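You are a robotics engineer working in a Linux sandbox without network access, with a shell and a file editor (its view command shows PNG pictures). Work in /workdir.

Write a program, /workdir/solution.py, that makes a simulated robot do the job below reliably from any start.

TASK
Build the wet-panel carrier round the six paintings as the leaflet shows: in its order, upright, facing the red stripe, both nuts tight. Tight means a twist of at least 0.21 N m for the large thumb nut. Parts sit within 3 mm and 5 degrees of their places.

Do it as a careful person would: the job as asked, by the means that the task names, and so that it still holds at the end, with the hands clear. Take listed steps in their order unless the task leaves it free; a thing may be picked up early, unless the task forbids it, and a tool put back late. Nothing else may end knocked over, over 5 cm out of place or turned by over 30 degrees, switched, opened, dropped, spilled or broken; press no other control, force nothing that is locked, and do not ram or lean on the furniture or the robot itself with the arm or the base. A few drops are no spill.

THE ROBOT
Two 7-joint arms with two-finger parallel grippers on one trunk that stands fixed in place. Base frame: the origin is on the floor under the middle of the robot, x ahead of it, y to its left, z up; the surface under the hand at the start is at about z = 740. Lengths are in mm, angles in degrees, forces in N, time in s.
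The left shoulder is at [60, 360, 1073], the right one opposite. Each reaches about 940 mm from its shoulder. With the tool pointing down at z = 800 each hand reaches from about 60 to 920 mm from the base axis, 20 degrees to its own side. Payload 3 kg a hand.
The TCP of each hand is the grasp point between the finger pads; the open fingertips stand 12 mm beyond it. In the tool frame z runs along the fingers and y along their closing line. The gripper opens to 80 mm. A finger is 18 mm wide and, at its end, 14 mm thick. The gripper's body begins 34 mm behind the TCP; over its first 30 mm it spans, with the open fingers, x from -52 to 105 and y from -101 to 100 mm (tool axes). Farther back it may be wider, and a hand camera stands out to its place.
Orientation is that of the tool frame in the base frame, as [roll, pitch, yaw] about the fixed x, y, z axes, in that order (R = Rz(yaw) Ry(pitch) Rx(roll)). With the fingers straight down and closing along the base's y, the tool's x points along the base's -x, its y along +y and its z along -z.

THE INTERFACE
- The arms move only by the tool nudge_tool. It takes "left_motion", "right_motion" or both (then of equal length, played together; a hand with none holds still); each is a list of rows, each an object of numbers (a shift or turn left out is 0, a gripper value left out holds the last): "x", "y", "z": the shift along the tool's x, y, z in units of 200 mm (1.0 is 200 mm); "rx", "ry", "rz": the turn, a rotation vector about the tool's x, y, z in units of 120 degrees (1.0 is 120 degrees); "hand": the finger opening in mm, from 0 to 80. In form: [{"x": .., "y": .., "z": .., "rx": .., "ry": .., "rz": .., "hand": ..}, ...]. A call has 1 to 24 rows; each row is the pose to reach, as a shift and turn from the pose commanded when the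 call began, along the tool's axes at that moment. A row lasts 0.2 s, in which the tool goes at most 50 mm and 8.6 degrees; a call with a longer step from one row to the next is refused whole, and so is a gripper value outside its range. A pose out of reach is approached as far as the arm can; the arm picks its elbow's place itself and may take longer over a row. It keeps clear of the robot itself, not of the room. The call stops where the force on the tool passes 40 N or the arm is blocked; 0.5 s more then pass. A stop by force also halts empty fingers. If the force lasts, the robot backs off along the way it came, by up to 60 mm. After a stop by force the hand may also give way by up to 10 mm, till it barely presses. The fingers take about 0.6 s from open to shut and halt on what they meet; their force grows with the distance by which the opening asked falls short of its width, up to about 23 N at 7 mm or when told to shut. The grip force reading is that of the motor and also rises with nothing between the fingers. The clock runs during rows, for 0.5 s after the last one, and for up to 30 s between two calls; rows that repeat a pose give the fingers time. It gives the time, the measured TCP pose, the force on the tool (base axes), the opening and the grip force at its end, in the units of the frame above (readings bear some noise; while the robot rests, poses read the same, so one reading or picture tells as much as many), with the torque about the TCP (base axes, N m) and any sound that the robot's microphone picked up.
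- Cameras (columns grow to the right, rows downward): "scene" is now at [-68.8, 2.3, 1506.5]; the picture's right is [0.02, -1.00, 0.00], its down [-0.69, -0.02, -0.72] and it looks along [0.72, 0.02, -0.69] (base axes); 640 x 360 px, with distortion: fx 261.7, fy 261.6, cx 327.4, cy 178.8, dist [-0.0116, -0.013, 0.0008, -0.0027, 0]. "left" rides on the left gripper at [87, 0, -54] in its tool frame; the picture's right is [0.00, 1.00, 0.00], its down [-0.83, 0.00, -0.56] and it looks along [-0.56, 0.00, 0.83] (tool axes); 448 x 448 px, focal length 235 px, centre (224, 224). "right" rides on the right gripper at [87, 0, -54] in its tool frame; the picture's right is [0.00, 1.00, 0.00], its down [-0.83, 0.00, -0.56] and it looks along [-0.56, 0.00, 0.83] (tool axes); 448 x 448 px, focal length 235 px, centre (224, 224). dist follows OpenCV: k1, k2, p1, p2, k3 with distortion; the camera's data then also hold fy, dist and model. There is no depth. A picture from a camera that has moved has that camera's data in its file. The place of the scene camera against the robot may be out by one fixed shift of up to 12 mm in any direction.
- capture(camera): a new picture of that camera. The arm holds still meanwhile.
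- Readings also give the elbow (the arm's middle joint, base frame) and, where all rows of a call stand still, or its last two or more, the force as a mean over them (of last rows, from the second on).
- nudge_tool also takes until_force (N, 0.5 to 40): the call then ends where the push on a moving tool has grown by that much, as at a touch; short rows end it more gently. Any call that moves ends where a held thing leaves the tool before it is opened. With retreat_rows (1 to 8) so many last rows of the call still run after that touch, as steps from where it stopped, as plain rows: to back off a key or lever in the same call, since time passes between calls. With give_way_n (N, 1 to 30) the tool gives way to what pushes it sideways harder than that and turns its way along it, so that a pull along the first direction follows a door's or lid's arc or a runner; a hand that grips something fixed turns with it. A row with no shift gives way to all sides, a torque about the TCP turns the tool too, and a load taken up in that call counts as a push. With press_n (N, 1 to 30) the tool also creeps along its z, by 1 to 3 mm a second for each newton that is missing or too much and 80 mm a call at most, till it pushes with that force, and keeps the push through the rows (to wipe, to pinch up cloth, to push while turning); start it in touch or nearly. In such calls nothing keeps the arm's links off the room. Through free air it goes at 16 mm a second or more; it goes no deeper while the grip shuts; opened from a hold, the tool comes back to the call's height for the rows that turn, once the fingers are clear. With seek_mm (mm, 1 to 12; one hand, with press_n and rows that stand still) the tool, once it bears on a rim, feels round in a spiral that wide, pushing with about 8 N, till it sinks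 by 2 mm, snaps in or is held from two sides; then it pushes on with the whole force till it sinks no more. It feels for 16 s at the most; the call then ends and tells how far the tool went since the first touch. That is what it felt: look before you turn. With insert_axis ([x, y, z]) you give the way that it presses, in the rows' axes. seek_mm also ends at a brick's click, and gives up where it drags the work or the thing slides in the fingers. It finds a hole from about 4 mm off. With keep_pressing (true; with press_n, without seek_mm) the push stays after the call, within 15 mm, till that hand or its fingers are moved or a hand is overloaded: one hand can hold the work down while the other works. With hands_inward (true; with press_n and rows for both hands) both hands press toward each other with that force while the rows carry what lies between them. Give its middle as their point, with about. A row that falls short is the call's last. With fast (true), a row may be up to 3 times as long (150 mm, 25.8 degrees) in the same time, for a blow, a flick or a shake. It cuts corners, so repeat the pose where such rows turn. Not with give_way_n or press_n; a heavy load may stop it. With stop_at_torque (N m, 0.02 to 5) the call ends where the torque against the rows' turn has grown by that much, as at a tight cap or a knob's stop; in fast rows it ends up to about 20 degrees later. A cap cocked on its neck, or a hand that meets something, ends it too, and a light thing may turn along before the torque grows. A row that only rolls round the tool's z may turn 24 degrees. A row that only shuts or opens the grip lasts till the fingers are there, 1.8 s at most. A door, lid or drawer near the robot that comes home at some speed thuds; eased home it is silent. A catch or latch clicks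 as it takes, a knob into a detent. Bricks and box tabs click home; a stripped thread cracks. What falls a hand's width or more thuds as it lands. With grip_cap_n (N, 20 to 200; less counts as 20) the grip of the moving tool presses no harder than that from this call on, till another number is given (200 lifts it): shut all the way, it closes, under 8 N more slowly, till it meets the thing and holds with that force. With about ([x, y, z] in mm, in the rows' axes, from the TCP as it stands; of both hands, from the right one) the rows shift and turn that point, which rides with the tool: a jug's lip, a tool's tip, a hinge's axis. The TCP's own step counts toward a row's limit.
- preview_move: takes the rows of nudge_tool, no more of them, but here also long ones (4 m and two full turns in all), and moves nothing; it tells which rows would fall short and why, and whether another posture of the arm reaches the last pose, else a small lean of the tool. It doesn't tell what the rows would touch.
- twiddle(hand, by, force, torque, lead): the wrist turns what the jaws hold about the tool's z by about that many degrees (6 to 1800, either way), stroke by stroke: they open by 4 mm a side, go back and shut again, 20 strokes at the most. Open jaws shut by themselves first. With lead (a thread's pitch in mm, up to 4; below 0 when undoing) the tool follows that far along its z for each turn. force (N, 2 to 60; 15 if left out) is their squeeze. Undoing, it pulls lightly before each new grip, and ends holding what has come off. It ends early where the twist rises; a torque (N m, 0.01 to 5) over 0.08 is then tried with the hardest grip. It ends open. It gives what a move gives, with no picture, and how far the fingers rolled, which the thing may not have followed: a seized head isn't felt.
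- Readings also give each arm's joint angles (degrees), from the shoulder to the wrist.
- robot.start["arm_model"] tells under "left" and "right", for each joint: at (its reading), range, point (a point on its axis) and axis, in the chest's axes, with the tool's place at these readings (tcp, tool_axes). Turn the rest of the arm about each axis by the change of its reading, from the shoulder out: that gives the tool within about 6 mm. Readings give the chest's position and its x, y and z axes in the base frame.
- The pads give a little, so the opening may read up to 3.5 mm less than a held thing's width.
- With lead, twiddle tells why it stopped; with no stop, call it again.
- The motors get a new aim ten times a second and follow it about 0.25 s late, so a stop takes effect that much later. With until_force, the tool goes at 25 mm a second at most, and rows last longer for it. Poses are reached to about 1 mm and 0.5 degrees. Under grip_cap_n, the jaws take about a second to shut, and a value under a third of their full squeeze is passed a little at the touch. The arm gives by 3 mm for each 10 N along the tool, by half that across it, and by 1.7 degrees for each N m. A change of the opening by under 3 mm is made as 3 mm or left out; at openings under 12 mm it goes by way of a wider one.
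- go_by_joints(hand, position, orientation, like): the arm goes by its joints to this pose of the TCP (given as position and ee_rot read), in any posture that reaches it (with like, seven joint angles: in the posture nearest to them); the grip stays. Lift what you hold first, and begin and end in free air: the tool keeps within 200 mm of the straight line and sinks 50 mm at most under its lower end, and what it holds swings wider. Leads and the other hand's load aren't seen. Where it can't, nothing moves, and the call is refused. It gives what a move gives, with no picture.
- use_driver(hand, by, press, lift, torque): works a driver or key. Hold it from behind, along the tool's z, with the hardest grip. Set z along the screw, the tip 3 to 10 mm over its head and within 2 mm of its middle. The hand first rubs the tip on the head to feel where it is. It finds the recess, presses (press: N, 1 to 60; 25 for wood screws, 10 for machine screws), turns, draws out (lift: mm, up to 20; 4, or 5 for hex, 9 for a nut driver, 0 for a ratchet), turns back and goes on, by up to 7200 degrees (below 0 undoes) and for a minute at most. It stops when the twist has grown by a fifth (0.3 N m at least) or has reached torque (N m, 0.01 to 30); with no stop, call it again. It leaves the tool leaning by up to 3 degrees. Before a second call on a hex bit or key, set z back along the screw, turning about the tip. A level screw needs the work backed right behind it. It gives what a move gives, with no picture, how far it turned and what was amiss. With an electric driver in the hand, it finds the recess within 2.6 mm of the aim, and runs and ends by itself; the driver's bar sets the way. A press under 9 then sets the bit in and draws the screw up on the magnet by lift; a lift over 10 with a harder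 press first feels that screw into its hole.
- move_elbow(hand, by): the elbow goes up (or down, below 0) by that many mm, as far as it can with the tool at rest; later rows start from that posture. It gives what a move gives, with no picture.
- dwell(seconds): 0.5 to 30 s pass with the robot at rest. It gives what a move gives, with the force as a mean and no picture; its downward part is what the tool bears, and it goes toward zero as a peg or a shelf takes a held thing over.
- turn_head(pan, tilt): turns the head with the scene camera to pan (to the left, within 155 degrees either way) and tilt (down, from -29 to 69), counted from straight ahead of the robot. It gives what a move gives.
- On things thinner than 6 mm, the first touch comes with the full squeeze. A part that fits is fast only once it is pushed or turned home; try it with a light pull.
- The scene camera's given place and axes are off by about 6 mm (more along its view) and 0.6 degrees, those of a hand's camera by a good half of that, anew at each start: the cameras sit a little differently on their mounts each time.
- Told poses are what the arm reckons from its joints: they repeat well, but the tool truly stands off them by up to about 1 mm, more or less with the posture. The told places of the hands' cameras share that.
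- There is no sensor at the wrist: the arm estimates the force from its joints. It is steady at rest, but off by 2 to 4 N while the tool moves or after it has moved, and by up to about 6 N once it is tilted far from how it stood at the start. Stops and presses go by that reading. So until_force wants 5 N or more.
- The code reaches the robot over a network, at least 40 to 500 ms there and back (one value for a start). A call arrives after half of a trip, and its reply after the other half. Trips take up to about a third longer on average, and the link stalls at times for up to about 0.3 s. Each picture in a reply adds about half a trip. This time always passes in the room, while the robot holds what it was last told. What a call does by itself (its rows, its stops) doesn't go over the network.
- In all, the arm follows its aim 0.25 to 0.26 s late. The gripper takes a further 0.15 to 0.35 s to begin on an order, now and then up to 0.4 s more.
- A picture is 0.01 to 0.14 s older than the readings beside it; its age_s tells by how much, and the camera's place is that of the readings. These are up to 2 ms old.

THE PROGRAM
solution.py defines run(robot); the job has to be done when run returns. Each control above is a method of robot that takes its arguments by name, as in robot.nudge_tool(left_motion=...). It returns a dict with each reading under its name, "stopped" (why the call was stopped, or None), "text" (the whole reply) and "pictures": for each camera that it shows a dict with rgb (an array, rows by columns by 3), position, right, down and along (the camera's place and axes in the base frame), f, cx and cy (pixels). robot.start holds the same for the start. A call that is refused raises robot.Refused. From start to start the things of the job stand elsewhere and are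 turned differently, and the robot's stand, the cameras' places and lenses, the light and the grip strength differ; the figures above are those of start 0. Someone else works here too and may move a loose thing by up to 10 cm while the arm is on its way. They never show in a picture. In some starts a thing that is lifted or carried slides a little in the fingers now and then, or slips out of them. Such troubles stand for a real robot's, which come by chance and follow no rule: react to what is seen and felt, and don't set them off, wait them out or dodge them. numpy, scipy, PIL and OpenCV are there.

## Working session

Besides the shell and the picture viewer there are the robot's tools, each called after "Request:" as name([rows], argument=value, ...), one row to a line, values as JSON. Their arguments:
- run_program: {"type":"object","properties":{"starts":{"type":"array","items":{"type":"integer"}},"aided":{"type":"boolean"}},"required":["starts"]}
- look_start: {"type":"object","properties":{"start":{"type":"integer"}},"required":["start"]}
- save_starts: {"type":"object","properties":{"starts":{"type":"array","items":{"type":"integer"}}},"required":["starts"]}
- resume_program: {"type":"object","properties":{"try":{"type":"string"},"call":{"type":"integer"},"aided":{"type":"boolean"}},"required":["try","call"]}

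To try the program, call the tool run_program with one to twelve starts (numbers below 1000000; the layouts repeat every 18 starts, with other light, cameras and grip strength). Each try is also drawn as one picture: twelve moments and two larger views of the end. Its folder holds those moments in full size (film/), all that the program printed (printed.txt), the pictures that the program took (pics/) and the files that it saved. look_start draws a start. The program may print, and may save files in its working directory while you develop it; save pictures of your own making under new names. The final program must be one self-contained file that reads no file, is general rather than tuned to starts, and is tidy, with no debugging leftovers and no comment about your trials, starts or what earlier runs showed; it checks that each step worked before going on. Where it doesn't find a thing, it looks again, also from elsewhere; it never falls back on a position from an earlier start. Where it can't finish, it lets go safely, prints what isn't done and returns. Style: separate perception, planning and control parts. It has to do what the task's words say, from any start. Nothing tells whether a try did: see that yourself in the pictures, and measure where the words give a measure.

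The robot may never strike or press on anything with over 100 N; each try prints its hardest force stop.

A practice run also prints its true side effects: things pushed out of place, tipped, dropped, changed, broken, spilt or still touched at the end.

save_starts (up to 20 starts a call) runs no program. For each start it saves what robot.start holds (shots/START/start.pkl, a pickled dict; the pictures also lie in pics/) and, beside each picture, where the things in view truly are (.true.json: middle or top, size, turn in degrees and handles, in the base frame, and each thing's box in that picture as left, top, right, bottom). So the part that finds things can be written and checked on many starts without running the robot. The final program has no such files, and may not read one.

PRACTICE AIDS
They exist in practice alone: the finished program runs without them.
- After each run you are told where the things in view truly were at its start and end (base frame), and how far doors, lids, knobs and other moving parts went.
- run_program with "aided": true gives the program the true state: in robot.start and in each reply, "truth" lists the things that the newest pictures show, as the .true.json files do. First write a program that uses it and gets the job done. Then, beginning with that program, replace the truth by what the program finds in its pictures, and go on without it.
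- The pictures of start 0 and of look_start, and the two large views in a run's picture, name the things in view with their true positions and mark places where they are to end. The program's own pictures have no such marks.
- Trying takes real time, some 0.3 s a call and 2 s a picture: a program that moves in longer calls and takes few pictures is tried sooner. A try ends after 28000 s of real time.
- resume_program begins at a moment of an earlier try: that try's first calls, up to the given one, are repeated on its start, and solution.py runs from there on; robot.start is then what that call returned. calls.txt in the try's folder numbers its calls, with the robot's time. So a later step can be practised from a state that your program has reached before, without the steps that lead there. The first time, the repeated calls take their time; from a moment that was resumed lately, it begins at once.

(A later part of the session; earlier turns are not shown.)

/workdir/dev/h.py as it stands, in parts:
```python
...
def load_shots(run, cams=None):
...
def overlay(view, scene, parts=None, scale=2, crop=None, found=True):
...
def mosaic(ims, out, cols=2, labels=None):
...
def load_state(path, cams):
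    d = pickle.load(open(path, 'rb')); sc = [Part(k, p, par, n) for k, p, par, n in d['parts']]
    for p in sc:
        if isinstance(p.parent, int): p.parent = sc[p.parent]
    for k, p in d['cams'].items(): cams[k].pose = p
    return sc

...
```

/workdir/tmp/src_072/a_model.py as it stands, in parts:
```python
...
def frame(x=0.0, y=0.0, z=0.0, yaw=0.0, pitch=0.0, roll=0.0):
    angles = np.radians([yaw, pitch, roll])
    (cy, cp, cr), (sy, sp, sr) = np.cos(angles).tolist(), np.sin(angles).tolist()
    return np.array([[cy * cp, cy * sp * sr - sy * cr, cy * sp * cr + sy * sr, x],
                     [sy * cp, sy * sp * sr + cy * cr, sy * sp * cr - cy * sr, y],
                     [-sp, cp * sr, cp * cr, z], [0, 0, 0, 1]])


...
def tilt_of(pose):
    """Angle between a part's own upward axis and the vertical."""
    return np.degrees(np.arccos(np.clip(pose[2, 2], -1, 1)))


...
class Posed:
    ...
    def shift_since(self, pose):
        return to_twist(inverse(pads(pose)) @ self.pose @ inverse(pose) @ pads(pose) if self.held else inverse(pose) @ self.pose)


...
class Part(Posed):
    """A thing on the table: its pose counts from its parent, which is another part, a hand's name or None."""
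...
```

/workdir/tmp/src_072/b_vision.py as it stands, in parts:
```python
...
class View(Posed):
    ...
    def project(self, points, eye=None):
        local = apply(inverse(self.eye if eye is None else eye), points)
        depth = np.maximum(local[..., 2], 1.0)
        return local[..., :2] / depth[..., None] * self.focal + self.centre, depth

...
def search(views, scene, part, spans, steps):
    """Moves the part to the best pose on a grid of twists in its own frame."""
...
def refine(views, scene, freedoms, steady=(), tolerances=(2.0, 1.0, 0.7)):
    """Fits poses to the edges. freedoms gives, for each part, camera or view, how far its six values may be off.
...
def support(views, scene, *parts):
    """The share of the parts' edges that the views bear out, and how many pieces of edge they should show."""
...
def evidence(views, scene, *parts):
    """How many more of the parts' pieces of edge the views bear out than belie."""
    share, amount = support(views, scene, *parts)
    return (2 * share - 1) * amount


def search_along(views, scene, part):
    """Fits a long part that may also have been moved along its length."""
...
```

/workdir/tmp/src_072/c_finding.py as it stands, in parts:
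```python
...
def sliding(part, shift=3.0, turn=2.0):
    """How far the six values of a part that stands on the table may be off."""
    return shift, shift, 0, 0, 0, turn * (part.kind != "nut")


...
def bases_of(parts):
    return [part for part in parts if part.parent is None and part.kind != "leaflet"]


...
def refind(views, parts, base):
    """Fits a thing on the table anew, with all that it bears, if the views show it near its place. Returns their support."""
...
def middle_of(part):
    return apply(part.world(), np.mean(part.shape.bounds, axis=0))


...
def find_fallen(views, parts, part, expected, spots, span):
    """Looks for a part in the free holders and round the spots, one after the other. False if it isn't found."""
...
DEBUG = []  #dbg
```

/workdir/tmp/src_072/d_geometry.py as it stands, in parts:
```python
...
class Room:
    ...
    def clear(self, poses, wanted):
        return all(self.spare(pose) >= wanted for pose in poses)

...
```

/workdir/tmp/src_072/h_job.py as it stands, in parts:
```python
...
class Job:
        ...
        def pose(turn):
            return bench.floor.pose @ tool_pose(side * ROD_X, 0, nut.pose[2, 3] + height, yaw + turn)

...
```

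View /workdir/tmp/m2.png

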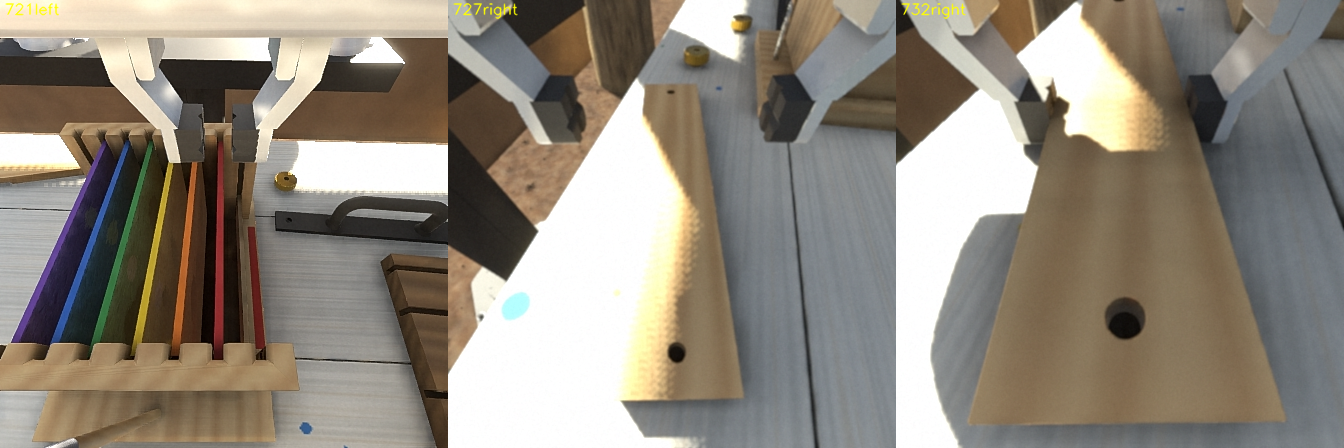

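```bash
cd /workdir/dev; cat > t153.py <<'EOF'
from h import *
R='/workdir/runs/072_start239'
V,cams=load_shots(R); sc=load_state(R+'/c721.pkl',cams); p=[q for q in sc if q.kind=='bar'][0]
v0=[v for v in V if v.tag=='727']; search_along(v0,sc,p); refine(v0,sc,{p:sliding(p)}); views=[v for v in V if v.tag=='732']
start=p.pose; ims=[]; A=[]
for shift in range(-108,109,12):
    p.pose=start@frame(x=shift)
    search(views,sc,p,(7,5,0,0,0,3),(0.7,1,1,1,1,0.6)); refine(views,sc,{p:(2,2,0,0,0,2)},tolerances=(1.5,1.0))
    print(shift,p.shift_since(start)[[0,1,5]],np.round(support(views,sc,p),2),'%.1f'%evidence(views,sc,p)); A.append((evidence(views,sc,p),p.pose))
for P in (A[9][1],max(A,key=lambda a:a[0])[1]):
    p.pose=P; ims.append(overlay(views[0],sc,[p],scale=1))
mosaic(ims,'../tmp/m1.png',2)
EOF
python t153.py
```

```text
-108 [-103.36    2.15   -0.63] [ 0.35 24.41] -7.2
-96 [-103.34    2.15   -0.64] [ 0.35 24.41] -7.3
-84 [-88.15   2.04  -0.61] [ 0.33 24.89] -8.5
-72 [-79.6    1.92  -0.6 ] [ 0.38 20.64] -4.8
-60 [-60.     1.7   -0.61] [ 0.48 16.  ] -0.6
-48 [-48.     1.28  -0.3 ] [ 0.53 16.  ] 1.1
-36 [-36.     1.22  -0.29] [ 0.5 15. ] 0.1
-24 [-24.     1.14  -0.3 ] [ 0.52 16.  ] 0.6
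-12 [-13.06   1.24  -0.58] [ 0.32 24.  ] -8.9
0 [ 0.01  1.   -0.58] [ 0.44 30.  ] -3.8
12 [12.69  0.89 -0.64] [ 0.25 34.  ] -17.1
24 [18.58  0.91 -0.64] [ 0.21 32.  ] -18.3
36 [42.49  0.68 -0.52] [ 0.17 27.85] -18.6
48 [44.8   0.84 -0.25] [ 0.24 27.73] -14.5
60 [63.16  0.85 -0.13] [ 0.26 21.94] -10.7
72 [73.31  0.89 -0.07] [ 0.32 20.56] -7.6
84 [78.77  0.8  -0.17] [ 0.26 18.28] -8.7
96 [98.82  0.87 -0.09] [ 0.31 17.4 ] -6.5
108 [100.76   0.49  -0.31] [ 0.28 17.33] -7.7
```

View /workdir/tmp/m1.png

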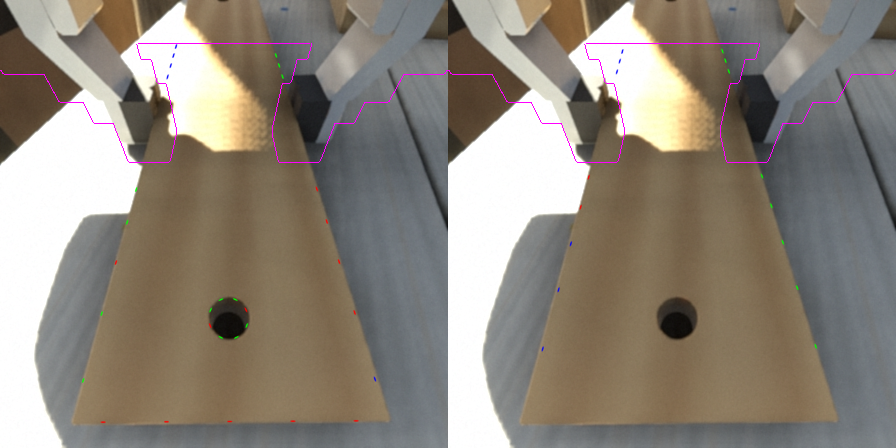

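```bash
cd /workdir/dev; python sh.py 72 236 832 836 840 844 $(grep capture ../runs/072_start236/log.txt | awk '{print substr($1,2)}' | awk '$1>844' | head -2); sed -n 1,330p ../src/e_planning.py
```

```text
# =====================================================================================
# Planning: grips, places and the site to build on
# =====================================================================================

Grip = namedtuple("Grip", "cost end pose")
Choice = namedtuple("Choice", "cost hand part grip seat")
Chore = namedtuple("Chore", "part goal")
Stroke = namedtuple("Stroke", "hand grip side shift poses")

# For each kind: the opening to come with, the width between the pads, the opening to let go with, the
# lift that frees it, and the heights above its seat at which it goes in and at which it may be let go.
Handling = namedtuple("Handling", "opening width release lift entry drop")
HANDLING = {
    "wall": Handling(44, 16, 30, 18, 14, 0),
    "guard": Handling(16, 4, 12, 22, 120, 35),
    "painting": Handling(24, 4, 12, 22, 120, 35),
    "bar": Handling(70, 48, 62, 12, 54, 0),
    "handle": Handling(34, 12.4, 26, 12, 42, 0),
    "nut": Handling(44, 27, 38, 12, 25, 7),
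    "floor": Handling(36, 6, 30, 0, 0, 0),
}

# The leaflet's steps: the name of the part, and its places on the floor, each with the poses that fill it.
LEAFLET = [("wall", [[frame(side * WALL_X, 0, FLOOR_TOP, 90 + 90 * side)] for side in (-1, 1)]),
           ("guard", [[frame(0, y, FLOOR_TOP, turn) for turn in (0, 180)] for y in GROOVE_Y[[0, -1]]])]
LEAFLET += [(colour + " painting", [[frame(0, y, FLOOR_TOP)]])
            for colour, y in zip(("purple", "blue", "green", "yellow", "orange", "red"), GROOVE_Y[1:])]
LEAFLET += [("bar", [[frame(0, 0, BAR_SEAT, turn) for turn in (0, 180)]]),
            ("handle", [[frame(0, 0, HANDLE_SEAT, turn) for turn in (0, 180)]]),
            ("nut", [[frame(side * ROD_X, 0, NUT_SEAT, turn) for turn in range(0, 360, 45)] for side in (-1, 1)])]


def grip_list(ends, *ways):
    """Grips from each end of a part. A way is a cost, a shift along the part, a height and a lean."""
    return sorted((Grip(cost, end, frame(yaw=end) @ tool_pose(shift, 0, height, 0, lean))
                   for end in ends for cost, shift, height, lean in ways), key=lambda grip: grip.cost)


GRIPS = {
    "wall": grip_list((90, -90), (0, -36, 88, 0), (1, -50, 88, 0), (2, 36, 88, 0), (3, -27, 107, 0), (4, -45, 100, 15)),
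    "guard": grip_list((0, 180), (0, -7, 22, -20), (1.5, 76, 33, -55), (2, 78, 35, -48), (3, 79, 38, -38)),
    "painting": grip_list((0, 180), (0, 0, 80, 0), (1, -20, 80, 0)),
    "bar": grip_list((0, 180), (0, -30, 13.5, 0), (0.5, -52, 13.5, 0), (0.5, -5, 13.5, 0), (1.5, 25, 13.5, 0),
                     (2, 52, 13.5, 0), (2, -48, 15.5, 15), (3, 45, 16.5, -30)),
    "handle": grip_list((0, 180), (0, -15, 46, 0), (0.5, 0, 46, 0), (1, -22, 46, 0), (1.5, 22, 46, 0), (2, -22, 46, 15)),
    "nut": grip_list(range(0, 360, 15), (0, 0, 14, 0), (2, -1, 16, 14), (2, 1, 16, -14), (4, 2, 17, -28), (5, 0, 17.5, 0)),
    "floor": grip_list(range(0, 360, 30), (0, 0, 143, 0), (1, 0, 143, -18), (2, 0, 143, -35), (2, 0, 150, 0)),
}
# Half the angle of one turn of a nut, and how far behind a drawn rod the floor's point of turning lies.
SWING = 44.0
TRAIL = 245.0


def middle_grip(grip):
    """The grip on a guard's middle that faces the same way as another grip."""
    return next(middle for middle in GRIPS["guard"] if middle.end == grip.end)


def empty_room(hand, parts, front=None):
    return Room(hand, parts, PARK, {name: 80.0 for name in HANDS}, front)


def strain(room, poses, opening, enough=12.0):
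    """The cost of coming near the limits of reach and room at these poses; infinite beyond them."""
    reach = min(reach_left(room.hand, pose) for pose in poses)
    if reach < 4:
        return np.inf
    spare = min(room.spare(pose, opening, loaded=False) for pose in poses)
    return np.inf if spare < 2 else (max(24 - reach, 0) / 10) ** 2 + (max(enough - spare, 0) / 5) ** 2


def backed(tool):
    """The pose from which a hand looks before it takes a thing, and to which it draws back afterwards."""
    return raised(tool @ frame(z=-25), 35)


def taking_poses(pose, grip, kind):
    tool = pose @ grip.pose
    return [tool, tool @ frame(z=-25), raised(tool @ frame(z=-25), 17), raised(tool, HANDLING[kind].lift + 15)]


def seating_strain(room, kind, grip, floor, seat):
    """The cost of bringing a part to its seat with a grip. A nut's rod shows poorly from over the handle."""
    handling = HANDLING[kind]
    if floor is None:
        return strain(room, taking_poses(seat, grip, kind), handling.release)
    tool = floor @ seat @ (middle_grip(grip) if kind == "guard" else grip).pose
    blind = max(120 - np.linalg.norm(apply(inverse(floor) @ tool, CAMERA_MOUNT[:3, 3])[:2]), 0) / 55 * (kind == "nut")
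    return blind + strain(room, [raised(tool, height) for height in (handling.drop, handling.entry)], handling.release, 4.0)


def choose(parts, part, seats, floor=None, moved=None):
    """The best hand, grip and seat for a part. The seats count from the floor's pose, or else lie on the table.

    moved is a holder that goes along with the part.
    """
    best = Choice(np.inf, None, part, None, None)
    for hand in HANDS:
        room = empty_room(hand, [thing for thing in parts if not thing.rides_on(moved or part)])
        bias = np.linalg.norm(part.world()[:3, 3] - shoulder(hand)) / 2000
        for grip in GRIPS[part.kind]:
            if grip.cost + bias >= best.cost:
                break
            cost = grip.cost + bias + strain(room, taking_poses(part.world(), grip, part.kind), HANDLING[part.kind].opening)
            for seat in seats:
                total = cost + seating_strain(room, part.kind, grip, floor, seat) if cost < best.cost else np.inf
                if total < best.cost:
                    best = Choice(total, hand, part, grip, seat)
    return best


def of_kind(parts, *kinds):
    return [part for part in parts if part.kind in kinds]


def floor_of(parts):
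    return of_kind(parts, "floor")[0]


def open_steps(parts):
    """The leaflet's steps that are still to do: the parts that are left for each, and its empty places."""
    floor = floor_of(parts)
    for name, places in LEAFLET:
        named = [part for part in parts if part.name == name]
        empty = [seats for seats in places
                 if not any(part.parent is floor and np.linalg.norm((part.pose - seats[0])[:2, 3]) < 8 for part in named)]
        if empty:
            yield [part for part in named if part.parent is not floor], empty


def pairing(parts, left, places):
    """The cheapest way to share out the places of a step among the parts that are left for it."""
    floor = floor_of(parts).pose
    ways = [[choose(parts, part, seats, floor) for part, seats in zip(order, places)] for order in itertools.permutations(left)]
    return min(ways, key=lambda choices: sum(min(choice.cost, 1000) for choice in choices))


def next_choice(parts, left, places):
    return min(pairing(parts, left, places), key=lambda choice: choice.cost)


def turning_choice(parts, side):
    """The cost, the hand and the yaw on the floor about which it can turn a nut to and fro."""
    floor, answers = floor_of(parts).pose, []
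    for hand, yaw in itertools.product(HANDS, (0, 180)):
        poses = [floor @ tool_pose(side * ROD_X, 0, NUT_SEAT + 20, yaw + turn) for turn in (-SWING, 0, SWING)]
        answers.append((strain(empty_room(hand, of_kind(parts, "leaflet")), poses, 38)
                        - min(reach_left(hand, pose) for pose in poses) / 2000, hand, yaw))
    return min(answers)


def rehearse(parts):
    """Puts the walls and panels among these parts in their places. Returns the cost, and the hand's boxes at the grips."""
    total, boxes = sum(turning_choice(parts, side)[0] for side in (-1, 1)), []
    while total < np.inf:
        left, places = next(open_steps(parts), ([], []))
        if not left or left[0].kind in SMALL:
            break
        choice = next_choice(parts, left, places)
        total += choice.cost
        if choice.hand:
            taking = choice.part.world() @ choice.grip.pose
            boxes += [(taking, PALM_BOXES), (taking, finger_boxes(HANDLING[choice.part.kind].opening))]
            choice.part.parent, choice.part.pose = floor_of(parts), choice.seat
    return total, boxes


def loose(parts):
    """The small parts that lie on the table."""
    return [part for part in of_kind(parts, *SMALL) if part.parent is None]


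def footprints(parts, base, poses):
    """The boxes of a thing on the table and of all that it bears, at each of the poses."""
    return [(pose @ inverse(base.pose) @ part.world(), part.shape.hull) for pose in poses for part in parts if part.rides_on(base)]


def lies_in(area, part, pose):
    """Whether a part keeps to the area, save for a rim so narrow that it would stand firm at a table's edge."""
    corners = apply(pose, box_corners(np.array(part.shape.bounds)) * 0.8)[:, :2]
    return bool((corners >= area[0]).all() and (corners <= area[1]).all())


def perch(parts, area, choice):
    """A free place, away from the table's edge, to stand a guard while the fingers go from its corner to its middle; or None."""
    guard, room = choice.part, empty_room(choice.hand, [part for part in parts if part is not choice.part])
    start, corner, middle = guard.world(), choice.grip.pose, middle_grip(choice.grip).pose
    grid = itertools.product(np.arange(area[0][0], area[1][0], 15), np.arange(area[0][1], area[1][1], 30), range(-90, 91, 15))
    spots = sorted((np.hypot(x - start[0, 3], y - start[1, 3]) / 200 + abs(turn) / 60, x, y, turn) for x, y, turn in grid)
    best = (np.inf, None)
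    for cost, x, y, turn in spots:
        spot = frame(x, y, TABLE, yaw_of(start) + turn)
        if cost > best[0]:
            break
        if lies_in(area, guard, spot) and Solids([(spot, guard.shape.hull)]).gap_to(room.things) > 20:
            poses = [spot @ corner, blend(choice.hand, spot @ corner, spot @ middle, 0.5), spot @ middle]
            cost += strain(room, poses + [raised(pose, 40) for pose in poses[::2]], HANDLING["guard"].opening, 20.0)
            cost += max(90 - min(x - area[0][0], y - area[0][1], area[1][1] - y), 0) / 40
            best = min(best, (cost, spot), key=lambda answer: answer[0])
    return best[1]


def rack_goal(parts, rack):
    """Where a rack has to be drawn to, across its paintings' faces, for all of them to be in reach; None if they are."""
    def reach(pose):
        return min((max(min(reach_left(hand, tool) for tool in taking_poses(pose @ part.pose, grip, "painting"))
                        for hand in HANDS for grip in GRIPS["painting"])
                    for part in of_kind(parts, "painting") if part.parent is rack), default=np.inf)

    poses = [rack.pose @ frame(y=shift) for shift in sorted(range(-150, 151, 5), key=abs)]
    return None if reach(rack.pose) > 8 else next((pose for pose in poses if reach(pose) > 24), None)


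def rods_of(floor):
    return apply(floor, [(-ROD_X, 0, 0), (ROD_X, 0, 0)])


def site_miss(floor, site):
    return np.linalg.norm(rods_of(floor) - rods_of(site), axis=1)


def drawn(floor, side, shift):
    """The floor's poses while one of its rods is drawn by a shift; it follows like a trailer."""
    rod, tail = apply(floor, [(side * ROD_X, 0, 0), (side * (ROD_X - TRAIL), 0, 0)])
    count, poses = int(np.linalg.norm(shift) / 12) + 1, []
    for _ in range(count):
        rod = rod + shift / count
        ahead = unit(rod - tail)
        tail = rod - TRAIL * ahead
        poses.append(frame(*(rod - ROD_X * ahead), np.degrees(np.arctan2(side * ahead[1], side * ahead[0]))))
    return poses


def next_stroke(parts, floor, site):
    """The pull at a rod that takes the floor from this pose nearest to its site; None if no rod can be held."""
    options = []
    for side, miss in zip((-1, 1), rods_of(site) - rods_of(floor)):
        shift = miss * min(1, 55 / max(abs(miss @ floor[:3, 1]), 1), 130 / max(np.linalg.norm(miss), 1))
        poses = drawn(floor, side, shift)
        options.append((np.linalg.norm(site_miss(poses[-1], site)), side, shift, poses))
    others = [part for part in parts if not part.rides_on(floor_of(parts))]
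    for left, side, shift, poses in sorted(options, key=lambda option: option[0]):
        if left > np.linalg.norm(site_miss(floor, site)) - 3:
            break
        best = (np.inf, None, None)
        for hand in HANDS:
            room = empty_room(hand, others)
            for grip in GRIPS["floor"]:
                tool = floor @ frame(side * ROD_X) @ grip.pose
                cost = grip.cost + np.linalg.norm(tool[:3, 3] - shoulder(hand)) / 2000 + abs(wrap(grip.end - 90 - 90 * side)) / 400
                if cost < best[0]:
                    cost += strain(room, [tool, backed(tool), frame(*shift) @ tool], HANDLING["floor"].opening)
                    best = min(best, (cost, hand, frame(side * ROD_X) @ grip.pose), key=lambda answer: answer[0])
        if best[1]:
            return Stroke(best[1], best[2], side, shift, poses)
    return None


def floor_way(parts, site, fixed):
    """The number of strokes and the floor's poses on its way to a site, clear of the fixed solids; None if there is none."""
    floor = floor_of(parts)
    poses, wanted = [floor.pose], min(Solids(footprints(parts, floor, [floor.pose])).gap_to(fixed) - 2, 12)
    for count in range(9):
        if site_miss(poses[-1], site).max() < 7:
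            return count, poses[1:] + [site] * (count > 0)
        stroke = next_stroke(parts, poses[-1], site)
        if stroke is None or Solids(footprints(parts, floor, stroke.poses)).gap_to(fixed) < wanted:
            break
        poses += stroke.poses
    return None


def likely_sites(parts, area, fixed):
    """Poses of the floor at which both hands reach all over it, with a rough cost; the cheapest first."""
    floor, small = floor_of(parts), [Solids.of_parts([part]) for part in loose(parts)]
    sites = [(0.0, floor.pose)]
    for dx, dy, turn in itertools.product(range(-220, 101, 20), range(-200, 201, 25), (0, -12, 12, -25, 25, -40, 40)):
        site = frame(dx, dy) @ floor.pose @ frame(yaw=turn)
        reach = min(max(reach_left(hand, site @ tool_pose(0, y, 230, yaw)) for yaw in (0, 180)) for hand in HANDS for y in (-45, 45))
        if reach > 4 and lies_in(area, floor, site) and site_miss(floor.pose, site).max() > 15:
            solids = Solids(footprints(parts, floor, [site]))
            if solids.gap_to(fixed) > 14:
                sites.append((2 + site_miss(floor.pose, site).sum() / 80 + 3 * (max(24 - reach, 0) / 10) ** 2
                              + sum(3 * (solids.gap_to(part) < 12) for part in small), site))
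    return sorted(sites, key=lambda entry: entry[0])


def later_cost(built, part):
    """The cost of taking a small part to the place that falls to it, once the parts that come before it are in theirs."""
    there = list(built)
    for left, places in open_steps(built):
        if part in left:
            return next(choice.cost for choice in pairing(there, left, places) if choice.part is part)
        for thing, seats in zip(left, places):
            there[there.index(thing)] = Part(thing.kind, seats[0], floor_of(built))


def free_spot(now, built, index, area, keep_out):
    """A pose on the table to which a small part can be put now, and from where it can be taken later."""
    part, twin = now[index], built[index]
    others = Solids.of_parts([thing for thing in now if thing is not part])
    grid = itertools.product(np.arange(area[0][0], area[1][0], 14), np.arange(area[0][1], area[1][1], 25))
    spots = [frame(x, y, TABLE, yaw) for x, y in grid for yaw in ([0] if part.kind == "nut" else (90, 60, 120, 0))]
    best, tried = (np.inf, None), []
    for spot in sorted(spots, key=lambda spot: np.linalg.norm(spot[:3, 3] - part.pose[:3, 3])):
        solids = Solids([(spot, part.shape.hull)])
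        gap = min(solids.gap_to(keep_out), solids.gap_to(others)) if lies_in(area, part, spot) else 0
        if gap < 16:
            continue
        twin.pose = spot
        cost = later_cost(built, twin) + max(30 - gap, 0) / 10
        if cost < best[0]:
            cost += choose(now, part, [spot, spot @ frame(yaw=180)]).cost - first_cost(now, part)
        best = min(best, (cost, spot), key=lambda answer: answer[0])
        tried.append(cost)
        if best[0] < 1.2 + len(tried) / 25:
            break
    twin.pose = part.pose
    return best[1]


def first_cost(parts, part):
    """The cost of taking a part from where it is."""
    return choose(parts, part, [part.world()]).cost


def clearing(parts, area, goals, sweep):
    """What it costs to build with the floor and the racks at their goals, and the small parts to put aside first."""
```

View /workdir/tmp/m1.png

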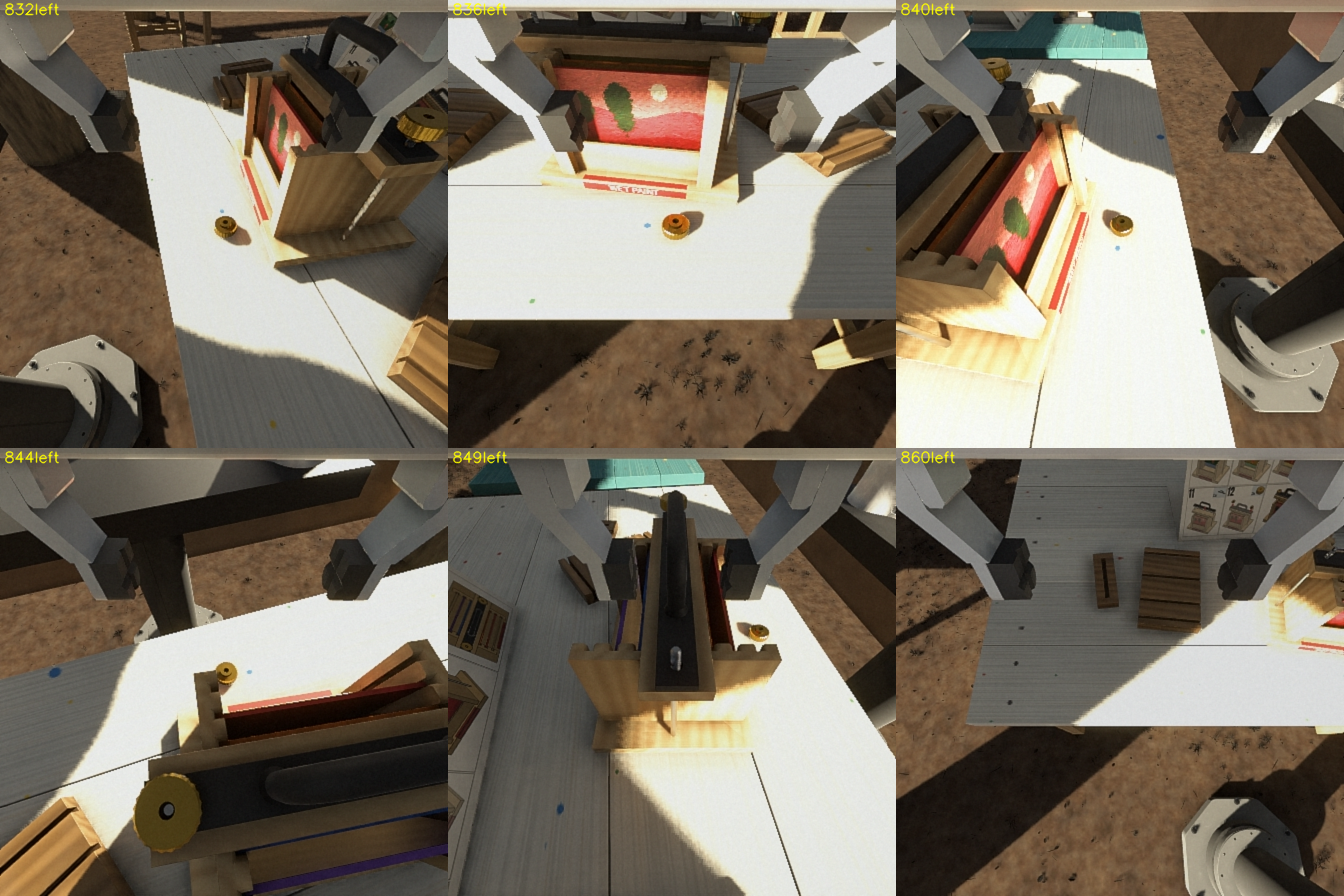

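```bash
cd /workdir; sed -n 330,612p src/e_planning.py; grep -E '^  #8(4[6-9]|5[0-4]) ' runs/072_start236/log.txt | cut -c1-170
```

```text
    """What it costs to build with the floor and the racks at their goals, and the small parts to put aside first."""
    now, swept = copy.deepcopy(parts), Solids(sweep)
    in_way = [part for part in loose(now) if Solids.of_parts([part]).gap_to(swept) < 10]
    for absent in (in_way, loose(now)):
        built = copy.deepcopy(now)
        for part, goal in goals:
            built[parts.index(part)].pose = goal
        cost, boxes = rehearse([twin for part, twin in zip(now, built) if part not in absent])
        if cost < np.inf:
            break
    else:
        return np.inf, []
    hands, chores = Solids(boxes), []
    keep_out = Solids(sweep + boxes + footprints(built, floor_of(built), [floor_of(built).pose]))
    for _ in range(6):
        costs = {index: later_cost(built, built[index]) for index, part in enumerate(now) if part in loose(now)}
        troubled = [index for index in costs if costs[index] > 6 or now[index] in in_way
                    or Solids.of_parts([now[index]]).gap_to(hands) < 2]
        if not troubled:
            return cost + sum(costs.values()) + 3 * len(chores), chores
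        movable = (index for index in troubled if first_cost(now, now[index]) < np.inf)
        index, spot = next(((index, spot) for index in movable for spot in [free_spot(now, built, index, area, keep_out)]
                            if spot is not None), (None, None))
        if spot is None:
            break
        now[index].pose = built[index].pose = spot
        in_way = [part for part in in_way if part is not now[index]]
        chores.append(Chore(parts[index], spot))
    return np.inf, []


def feasible(parts):
    """Whether all the open steps can be done with things as they stand."""
    built = copy.deepcopy(parts)
    return rehearse(built)[0] < np.inf and all(later_cost(built, part) < np.inf for part in loose(built))


def preparation(parts, area):
    """The chores that bring everything within reach: small parts aside, the floor to its site, the racks nearer.

    None if no way is found.
    """
    floor = floor_of(parts)
    pulls = [Chore(rack, goal) for rack in of_kind(parts, "rack") for goal in [rack_goal(parts, rack)] if goal is not None]
    rack_sweep = [box for rack, goal in pulls for box in footprints(parts, rack, [rack.pose, goal])]
    fixed = Solids(rack_sweep + [(part.world(), part.shape.hull) for part in parts
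                                 if not part.rides_on(floor) and part.kind not in SMALL])
    best, rehearsed = (np.inf, None), 0
    for rough, site in likely_sites(parts, area, fixed):
        if rough > best[0] or rehearsed >= (8 if best[1] else 40):
            break
        found = floor_way(parts, site, fixed)
        if found is None:
            continue
        count, poses = found
        drags = [Chore(floor, site)] * (count > 0) + pulls
        cost, chores = clearing(parts, area, drags, rack_sweep + footprints(parts, floor, poses))
        DEBUG.append(("site", rough, site, count, cost, len(chores)))  #dbg
        best = min(best, (cost + 1.5 * count, chores + drags if cost < np.inf else None), key=lambda answer: answer[0])
        rehearsed += 1
    return best[1]


# =====================================================================================
# Planning: setting up a part that has fallen
# =====================================================================================

# A pinch is a grip and the stance in which it lets a part be set down. It helps if that is, or is well on the way to, upright.
Pinch = namedtuple("Pinch", "cost helps stance pose")
Carry = namedtuple("Carry", "hand grip width spot")
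Push = namedtuple("Push", "hand gap poses")
# A cost, how far from a slab's side and from its top the fingers take it, and their lean.
CORNER_WAYS = ((0, 14, 14, 45), (0.3, 14, 14, 30), (0.3, 14, 14, 60), (0.6, 15, 25, 72), (0.6, 30, 15, 10),
               (2, 1, 4, 50), (2, 0, 7, 66))
# The points by which small parts are rolled over. A cost and the fingers' leans before and after; a cost and a place on the pads.
ROLL_POINTS = {"nut": [(0, 0, 9)], "handle": [(-50, 0, 23), (50, 0, 23)], "bar": []}
ROLLS = ((0, 30, -58), (0.4, 30, -50), (0.8, -50, 30), (4, 0, 0))
PAD_PLACES = ((0, 0, 0), (0.3, 0, 5), (0.6, 0, 9), (1.2, 5.5, 10), (1.2, -5.5, 10))
# The tilt up to which a part is taken in the usual way, how much wider than a part the fingers come to pinch it, and
# how far from the table's edge a slab's middle has to stay.
ASKEW, PINCH_PLAY, EDGE_MARGIN = 12.0, 13.0, 22.0


def corner_pinches(kind):
    """Pinches on a slab's faces near a corner, which stand it upright or on its side."""
    (middle, width, _, height), pinches = SLABS[kind], []
    for turn in {"guard": (0, 180), "painting": (0,), "wall": (0, 90, -90)}[kind]:
        stance, sideways = frame(pitch=turn) @ inverse(middle), turn % 180 > 0
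        wide, high = (height, width) if sideways else (width, height)
        for end, camera, (cost, along, down, lean) in itertools.product((0, 180), (0, 180), CORNER_WAYS):
            tool = frame(yaw=end) @ tool_pose(wide - along, 0, max(high - down, 0), 0, -lean) @ frame(yaw=camera)
            if Solids([(tool, PALM_BOXES)]).lowest() > 5 - high:
                pinches.append(Pinch(cost + 4 * sideways, not sideways, stance, inverse(stance) @ tool))
    return pinches


def rolling_pinches(kind, pose):
    """Pinches that roll a small part toward upright about the closing line, as far as the hand can, or carry it as it lies."""
    heading, tilt, pinches = np.degrees(np.arctan2(pose[1, 2], pose[0, 2])), tilt_of(pose), []
    rolls = ROLLS if tilt > 60 else ((0, tilt / 2, -tilt / 2), (0, -tilt / 2, tilt / 2))
    for point, turn in itertools.product(ROLL_POINTS[kind], range(0, 360, 30 if tilt > 160 else 180)):
        for (cost, before, after), (depth_cost, x, z) in itertools.product(rolls, PAD_PLACES):
            grip = inverse(pose) @ tool_pose(*apply(pose, point), heading + turn, before) @ frame(-x, 0, -z)
            stance = tool_pose(0, 0, 0, 0, after) @ inverse(grip)
            stance = on_table(Part(kind, stance), stance)
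            helps = tilt_of(stance) < max(tilt - 50, 1)
            hand = Solids([(stance @ grip, np.concatenate([finger_boxes(HANDLING[kind].width), PALM_BOXES]))])
            if (helps or before == after) and hand.lowest() > TABLE - 1.5:
                pinches.append(Pinch(cost + depth_cost, helps, stance, grip))
    return pinches


def empty_places(parts, part):
    return next(places for left, places in open_steps(parts) if part in left)


def step_cost(parts, part):
    """The cost of taking a part from where it is to one of the empty places of its step."""
    return min(choose(parts, part, seats, floor_of(parts).pose).cost for seats in empty_places(parts, part))


def astray(parts, part):
    """Whether a part lies about, or is a slab that stands where it can't be taken in the usual way."""
    if part.parent is None and part.kind in SLABS:
        return tilt_of(part.pose) > 3 or step_cost(parts, part) == np.inf
    return part in loose(parts) and tilt_of(part.pose) > ASKEW


class Rescue:
    """Plans the next move toward setting a part upright: it is pinched and set down at a free place in a better stance."""

    def __init__(self, parts, part, area, front, linkages, failed=()):
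        """failed holds the poses of the tool at which pinches have come to nothing."""
        self.parts, self.part, self.area, self.front, self.linkages, self.failed = parts, part, area, front, linkages, failed
        self.rooms = [empty_room(hand, [thing for thing in parts if thing is not part], front) for hand in HANDS]
        self.width = HANDLING[part.kind].width

    def pinches(self, pose):
        return rolling_pinches(self.part.kind, pose)

    def plan(self):
        """A carry; None if there is none."""
        xs = np.arange(self.area[0][0] + 60, self.area[1][0] - 60, 20)
        best = sorted(self.fitting(self.part.pose, 2.0), key=lambda answer: answer[0])[:4]
        return next(filter(None, (self.carry(room, pinch.pose, self.width, pinch.stance, xs) for _, room, pinch in best)), None)

    def leeway(self, hand, tool):
        """The joints' leeway while a hand comes to a pose and rises from it."""
        return min(self.linkages[hand].leeway(hand, pose) for pose in (tool, tool @ frame(z=-50), raised(tool, 120)))

    def fitting(self, pose, wanted):
        """The pinches that fit the part at a pose with the wanted room, each with its cost and the room of its hand."""
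        for room, pinch in itertools.product(self.rooms, self.pinches(pose)):
            tools = [pose @ pinch.pose @ frame(z=-back) for back in (0, 25, 50)]
            if all(room.spare(tool, self.width + PINCH_PLAY) > wanted for tool in tools):
                leeway = self.leeway(room.hand, tools[0])
                if leeway > wanted:
                    spare = room.spare(tools[0], self.width + PINCH_PLAY)
                    again = sum(np.abs(to_twist(inverse(tool) @ tools[0])).max() < 20 for tool in self.failed)
                    yield pinch.cost + max(15 - leeway, 0) / 5 + max(12 - spare, 0) / 4 + 5 * again, room, pinch

    def next_cost(self, pose):
        """The cost of going on from a pose of the part."""
        if (abs(pose[2, 2]) if self.part.kind == "guard" else pose[2, 2]) < 0.9:
            return 0.0 if any(pinch.helps for _, _, pinch in self.fitting(pose, 8.0)) else np.inf
        twin = Part(self.part.kind, on_table(self.part, upright(pose)), name=self.part.name)
        return step_cost([twin if part is self.part else part for part in self.parts], twin) / 2

    def carry(self, room, grip, width, stance, xs):
        """A carry with a grip to the best free place near by, in a stance and at one of the xs; None if there is none."""
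        (low, high), start, best = self.area, middle_of(self.part), (np.inf, None)
        grid = itertools.product(xs, np.arange(low[1] + 75, high[1] - 75, 30))
        for way_cost, x, y in sorted((np.hypot(x - start[0], y - start[1]) / 250, x, y) for x, y in grid):
            for yaw in range(0, 360, 20) if way_cost < best[0] else ():
                pose = on_table(self.part, frame(x, y, 0, yaw) @ stance)
                gap, tool = Solids([(pose, self.part.shape.hull)]).gap_to(room.things), raised(pose @ grip, 3)
                cost = way_cost + max(50 - gap, 0) / 20 if gap > 15 else np.inf
                if cost < best[0]:
                    cost += strain(room, [tool, tool @ frame(z=-50), raised(tool, 80)], width + PINCH_PLAY, 15.0)
                if cost < best[0] and self.leeway(room.hand, tool) > 2:
                    best = min(best, (cost + self.next_cost(pose), Carry(room.hand, grip, width, pose)), key=lambda answer: answer[0])
        return best[1]


class SlabRescue(Rescue):
    """If no finger gets under a slab, it first has to overhang the table's edge.

    A guard is carried there by its edges, and the wider slabs are slid there.
    """

    def __init__(self, parts, part, *more):
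        super().__init__(parts, part, *more)
        self.corners, self.slab = corner_pinches(part.kind), part.pose @ SLABS[part.kind][0]
        self.footing = frame(*self.slab[:2, 3], TABLE, yaw_of(self.slab))
        self.flat = inverse(self.footing) @ on_table(part, levelled(part, SLABS[part.kind][0][:3, 1]))
        self.gap = 8.0 if part.kind == "guard" else 40.0

    def pinches(self, pose):
        return self.corners

    def plan(self):
        """A carry, a push, or a chore that clears the way for one; None if nothing helps."""
        plan = super().plan()
        if plan is None and self.front and abs(self.slab[2, 1]) > 0.9:
            plan = self.carrying() or self.pushing() or self.chore()
        return plan

    def edge_grips(self, pose):
        """The rooms and grips of the hands that can take a lying guard at a pose by its two long edges."""
        slab = pose @ SLABS["guard"][0]
        if self.part.kind == "guard" and abs(slab[2, 2]) < 0.12 and abs(slab[2, 0]) < 0.2:
            for along, turn, room in itertools.product((0, 25, -25, 45, -45), (0, 180), self.rooms):
                tool = tool_pose(*apply(slab, (along, 0, 0)) + 10.3 * Z, yaw_of(slab) + turn)
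                if strain(room, [raised(tool, 4), raised(tool, 50)], GUARD_HEIGHT + PINCH_PLAY) < 4:
                    yield room, inverse(pose) @ tool

    def carrying(self):
        xs, best = [self.front + EDGE_MARGIN], itertools.islice(self.edge_grips(self.part.pose), 4)
        return next(filter(None, (self.carry(room, grip, GUARD_HEIGHT, self.flat, xs) for room, grip in best)), None)

    def presses(self):
        """The hands' rooms, and tool poses over the slab's footing at which the fingertips press on it; the best first."""
        _, width, half, height = SLABS[self.part.kind]
        places = ((0, 0), (0.4, 0), (-0.4, 0), (0, 0.5), (0, -0.5), (0.7, 0), (-0.7, 0))
        points = apply(inverse(self.footing) @ self.slab, [(x * width, half * np.sign(self.slab[2, 1]), z * height) for x, z in places])
        return [(room, tool_pose(*point + (1 + abs(lean) / 6) * Z, turn, lean) @ frame(z=-12))
                for lean in (0, -20, 20) for point in points for turn in range(0, 360, 45) for room in self.rooms]

    def can_press(self, room, tool):
        return tool[0, 3] > self.front + 10 and reach_left(room.hand, tool) > 8 and room.spare(tool, self.gap) > 4

    def swept(self, footing):
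        """The box that has to be free for the slab to lie on a footing."""
        corners = apply(self.flat, box_corners(np.array(self.part.shape.bounds)))
        return footing, np.array([[corners.min(0), corners.max(0) + 30 * Z]])

    def way_out(self):
        """The footings over which the slab can be slid to where it can be taken, drawing away from what it lies on; or None."""
        presses, last_x = self.presses(), min(self.front + EDGE_MARGIN, self.footing[0, 3])
        heap, seen, order = [(0.0, 0, 0.0, [self.footing], -np.inf)], set(), itertools.count(1)
        while heap and len(seen) < 5000:
            _, _, cost, footings, before = heapq.heappop(heap)
            footing, (x, y) = footings[-1], footings[-1][:2, 3]
            cell = round(x / 12), round(y / 12), round(yaw_of(footing) / 12)
            if cell in seen or len(footings) > 1 and not (x < self.area[1][0] and self.area[0][1] < y < self.area[1][1]):
                continue
            gaps = Solids([self.swept(footing)]).gaps_to(self.rooms[0].things)
            if (gaps < np.minimum(before - 0.3, 3)).any():
                continue
            seen.add(cell)
            index = next((index for index, (room, tool) in enumerate(presses) if self.can_press(room, footing @ tool)), None)
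            if index is None:
                continue
            presses.insert(0, presses.pop(index))
            if len(footings) > 1 and (gaps.min() > 25 and any(self.edge_grips(footing @ self.flat))
                                      or x <= last_x and any(self.fitting(footing @ self.flat, 8.0))):
                return footings
            steps = [frame(x=15), frame(x=-15), frame(y=15), frame(y=-15), frame(yaw=12), frame(yaw=-12)]
            for price, after in zip((1, 1, 1, 1, 1.6, 1.6, 1), [footing @ step for step in steps] + [frame(x=-15) @ footing]):
                after[0, 3] = max(after[0, 3], last_x)
                total = cost + price * (1 + np.clip(25 - gaps.min(), 0, 25) / 40)
                heapq.heappush(heap, (total + (after[0, 3] - last_x) / 8, next(order), total, footings + [after], gaps))
        return None

    def pushing(self):
        """The first stretch of the way out, as far as one press takes the slab before it is looked at again."""
        footings = itertools.takewhile(lambda footing: abs(wrap(yaw_of(footing) - yaw_of(self.footing))) < 50, self.way_out() or [])
        footings, answers = list(footings)[:14], [(-np.inf, None)]
        for index, (room, tool) in enumerate(self.presses()):
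            poses = list(itertools.takewhile(lambda pose: self.can_press(room, pose), (footing @ tool for footing in footings)))
            if len(poses) > 1:
                answers.append((len(poses) - index / 40, Push(room.hand, self.gap, poses)))
        return max(answers, key=lambda answer: answer[0])[1]

    def chore(self):
        """A small part to put aside because it blocks the way out."""
        part, fixed = self.part, [thing for thing in self.parts if thing not in loose(self.parts)]
        footings = SlabRescue(fixed, part, self.area, self.front, self.linkages).way_out()
        if footings is None:
            return None
        seated = Part(part.kind, empty_places(self.parts, part)[0][0], floor_of(self.parts), part.name)
        parts = [thing for thing in self.parts if thing is not part] + [seated, Part(part.kind, part.pose, name="obstacle")]
        return next(iter(clearing(parts, self.area, [], [self.swept(footing) for footing in footings])[1]), None)
  #846 go_by l 0 {'like': array([ 17.,  22.,   0., 102.,  -0.,  56., -82.])} [679.3, 173.4, 983.0] [-179.9, 0.2, 81.3] F [0.0, -2.0, 0.2] M [0.27, 0.08, -0.06] gap 79.8 q
  #847 nudge l 1  [679.4, 173.3, 943.4] [-179.9, 0.1, 81.2] F [-0.5, 0.2, 1.0] M [-0.02, -0.1, -0.11] gap 35.7 q [ 17  25   0 104   0  52 -82] t 1411.5 
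  #849 capture left shot 159
  #850 nudge l 9 {'until_force': 14.0} [678.8, 172.7, 908.0] [-179.9, 0.1, 81.2] F [-1.0, -0.5, 1.3] M [0.14, -0.09, -0.04] gap 35.7 q [ 17  28   0 105   0  48 -82] t 141
  #851 nudge l 7 {'until_force': 9.0} [679.5, 172.5, 882.9] [-179.9, 0.1, 81.2] F [-0.9, -0.2, 1.4] M [0.02, -0.17, -0.06] gap 35.7 q [ 16  30   0 105   0  45 -82] t 1418
  #852 nudge l 1  [679.6, 172.5, 883.0] [-179.9, 0.1, 81.3] F [-0.7, -0.3, 1.6] M [0.03, -0.17, -0.02] gap 25.4 q [ 16  30   0 105   0  45 -82] t 1419.3 
  #853 nudge l 1  [679.6, 172.5, 883.0] [-179.9, 0.1, 81.3] F [-1.0, -0.3, 1.4] M [0.02, -0.17, -0.05] gap 35.5 q [ 16  30   0 105   0  45 -82] t 1420.5 
  #854 nudge l 5 {'until_force': 20.0} [679.1, 173.0, 922.9] [-179.9, 0.1, 81.3] F [-0.2, 0.8, -1.2] M [0.06, 0.06, -0.09] gap 35.5 q [ 16  26   1 104   0  49 -82] t 1422
```

```bash
cd /workdir/dev; cat > t154.py <<'EOF'
from h import *
R='/workdir/runs/072_start236'
V,cams=load_shots(R); sc=load_state(R+'/c758.pkl',cams); p=[q for q in sc if q.kind=='nut' and q.parent is None][0]
views=[v for v in V if v.tag in('832','836','840','844')]; p.pose=frame(532,39,740)
for b in bases_of(sc):
    if b is not p and np.linalg.norm(middle_of(b)-middle_of(p))<230: refind(views,sc,b)
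DEBUG.clear(); print(find_fallen(views,sc,p,p.pose,[p.pose[:2,3]],140)); G=[d[1] for d in DEBUG if d[0]=='fallen'][-1]
for g in G[:12]: print('%.0f %.2f'%g[:2],middle_of(Part('nut',g.pose,g.parent)),'%.0f'%tilt_of(g.pose))
ims=[]
for P in (G[0].pose,[g.pose for g in G if tilt_of(g.pose)>150][0]):
    p.pose=P
    for v in views:
        c=(447-v.project(middle_of(p)[None])[0][0]).astype(int); ims.append(overlay(v,sc,[p],scale=5,crop=(c[0]-28,c[1]-28,c[0]+28,c[1]+28)))
mosaic(ims,'../tmp/m1.png',4)
EOF
python t154.py
```

```text
True
24 0.79 [531.75  39.   743.27] 1
24 0.78 [531.77  39.   743.24] 1
18 0.72 [532.05  38.8  746.64] 179
12 0.24 [678.95 173.31 889.99] 0
2 0.38 [582.85 125.72 753.45] 90
2 0.33 [586.08 126.52 755.03] 91
1 0.70 [618.01 132.78 760.6 ] 179
0 0.41 [582.16  87.81 754.44] 90
0 0.39 [581.06  77.89 752.16] 91
0 0.78 [608.16  35.15 765.19] 91
0 0.00 [668.  117.  770.8] 90
0 0.00 [668.  110.  770.8] 90
```

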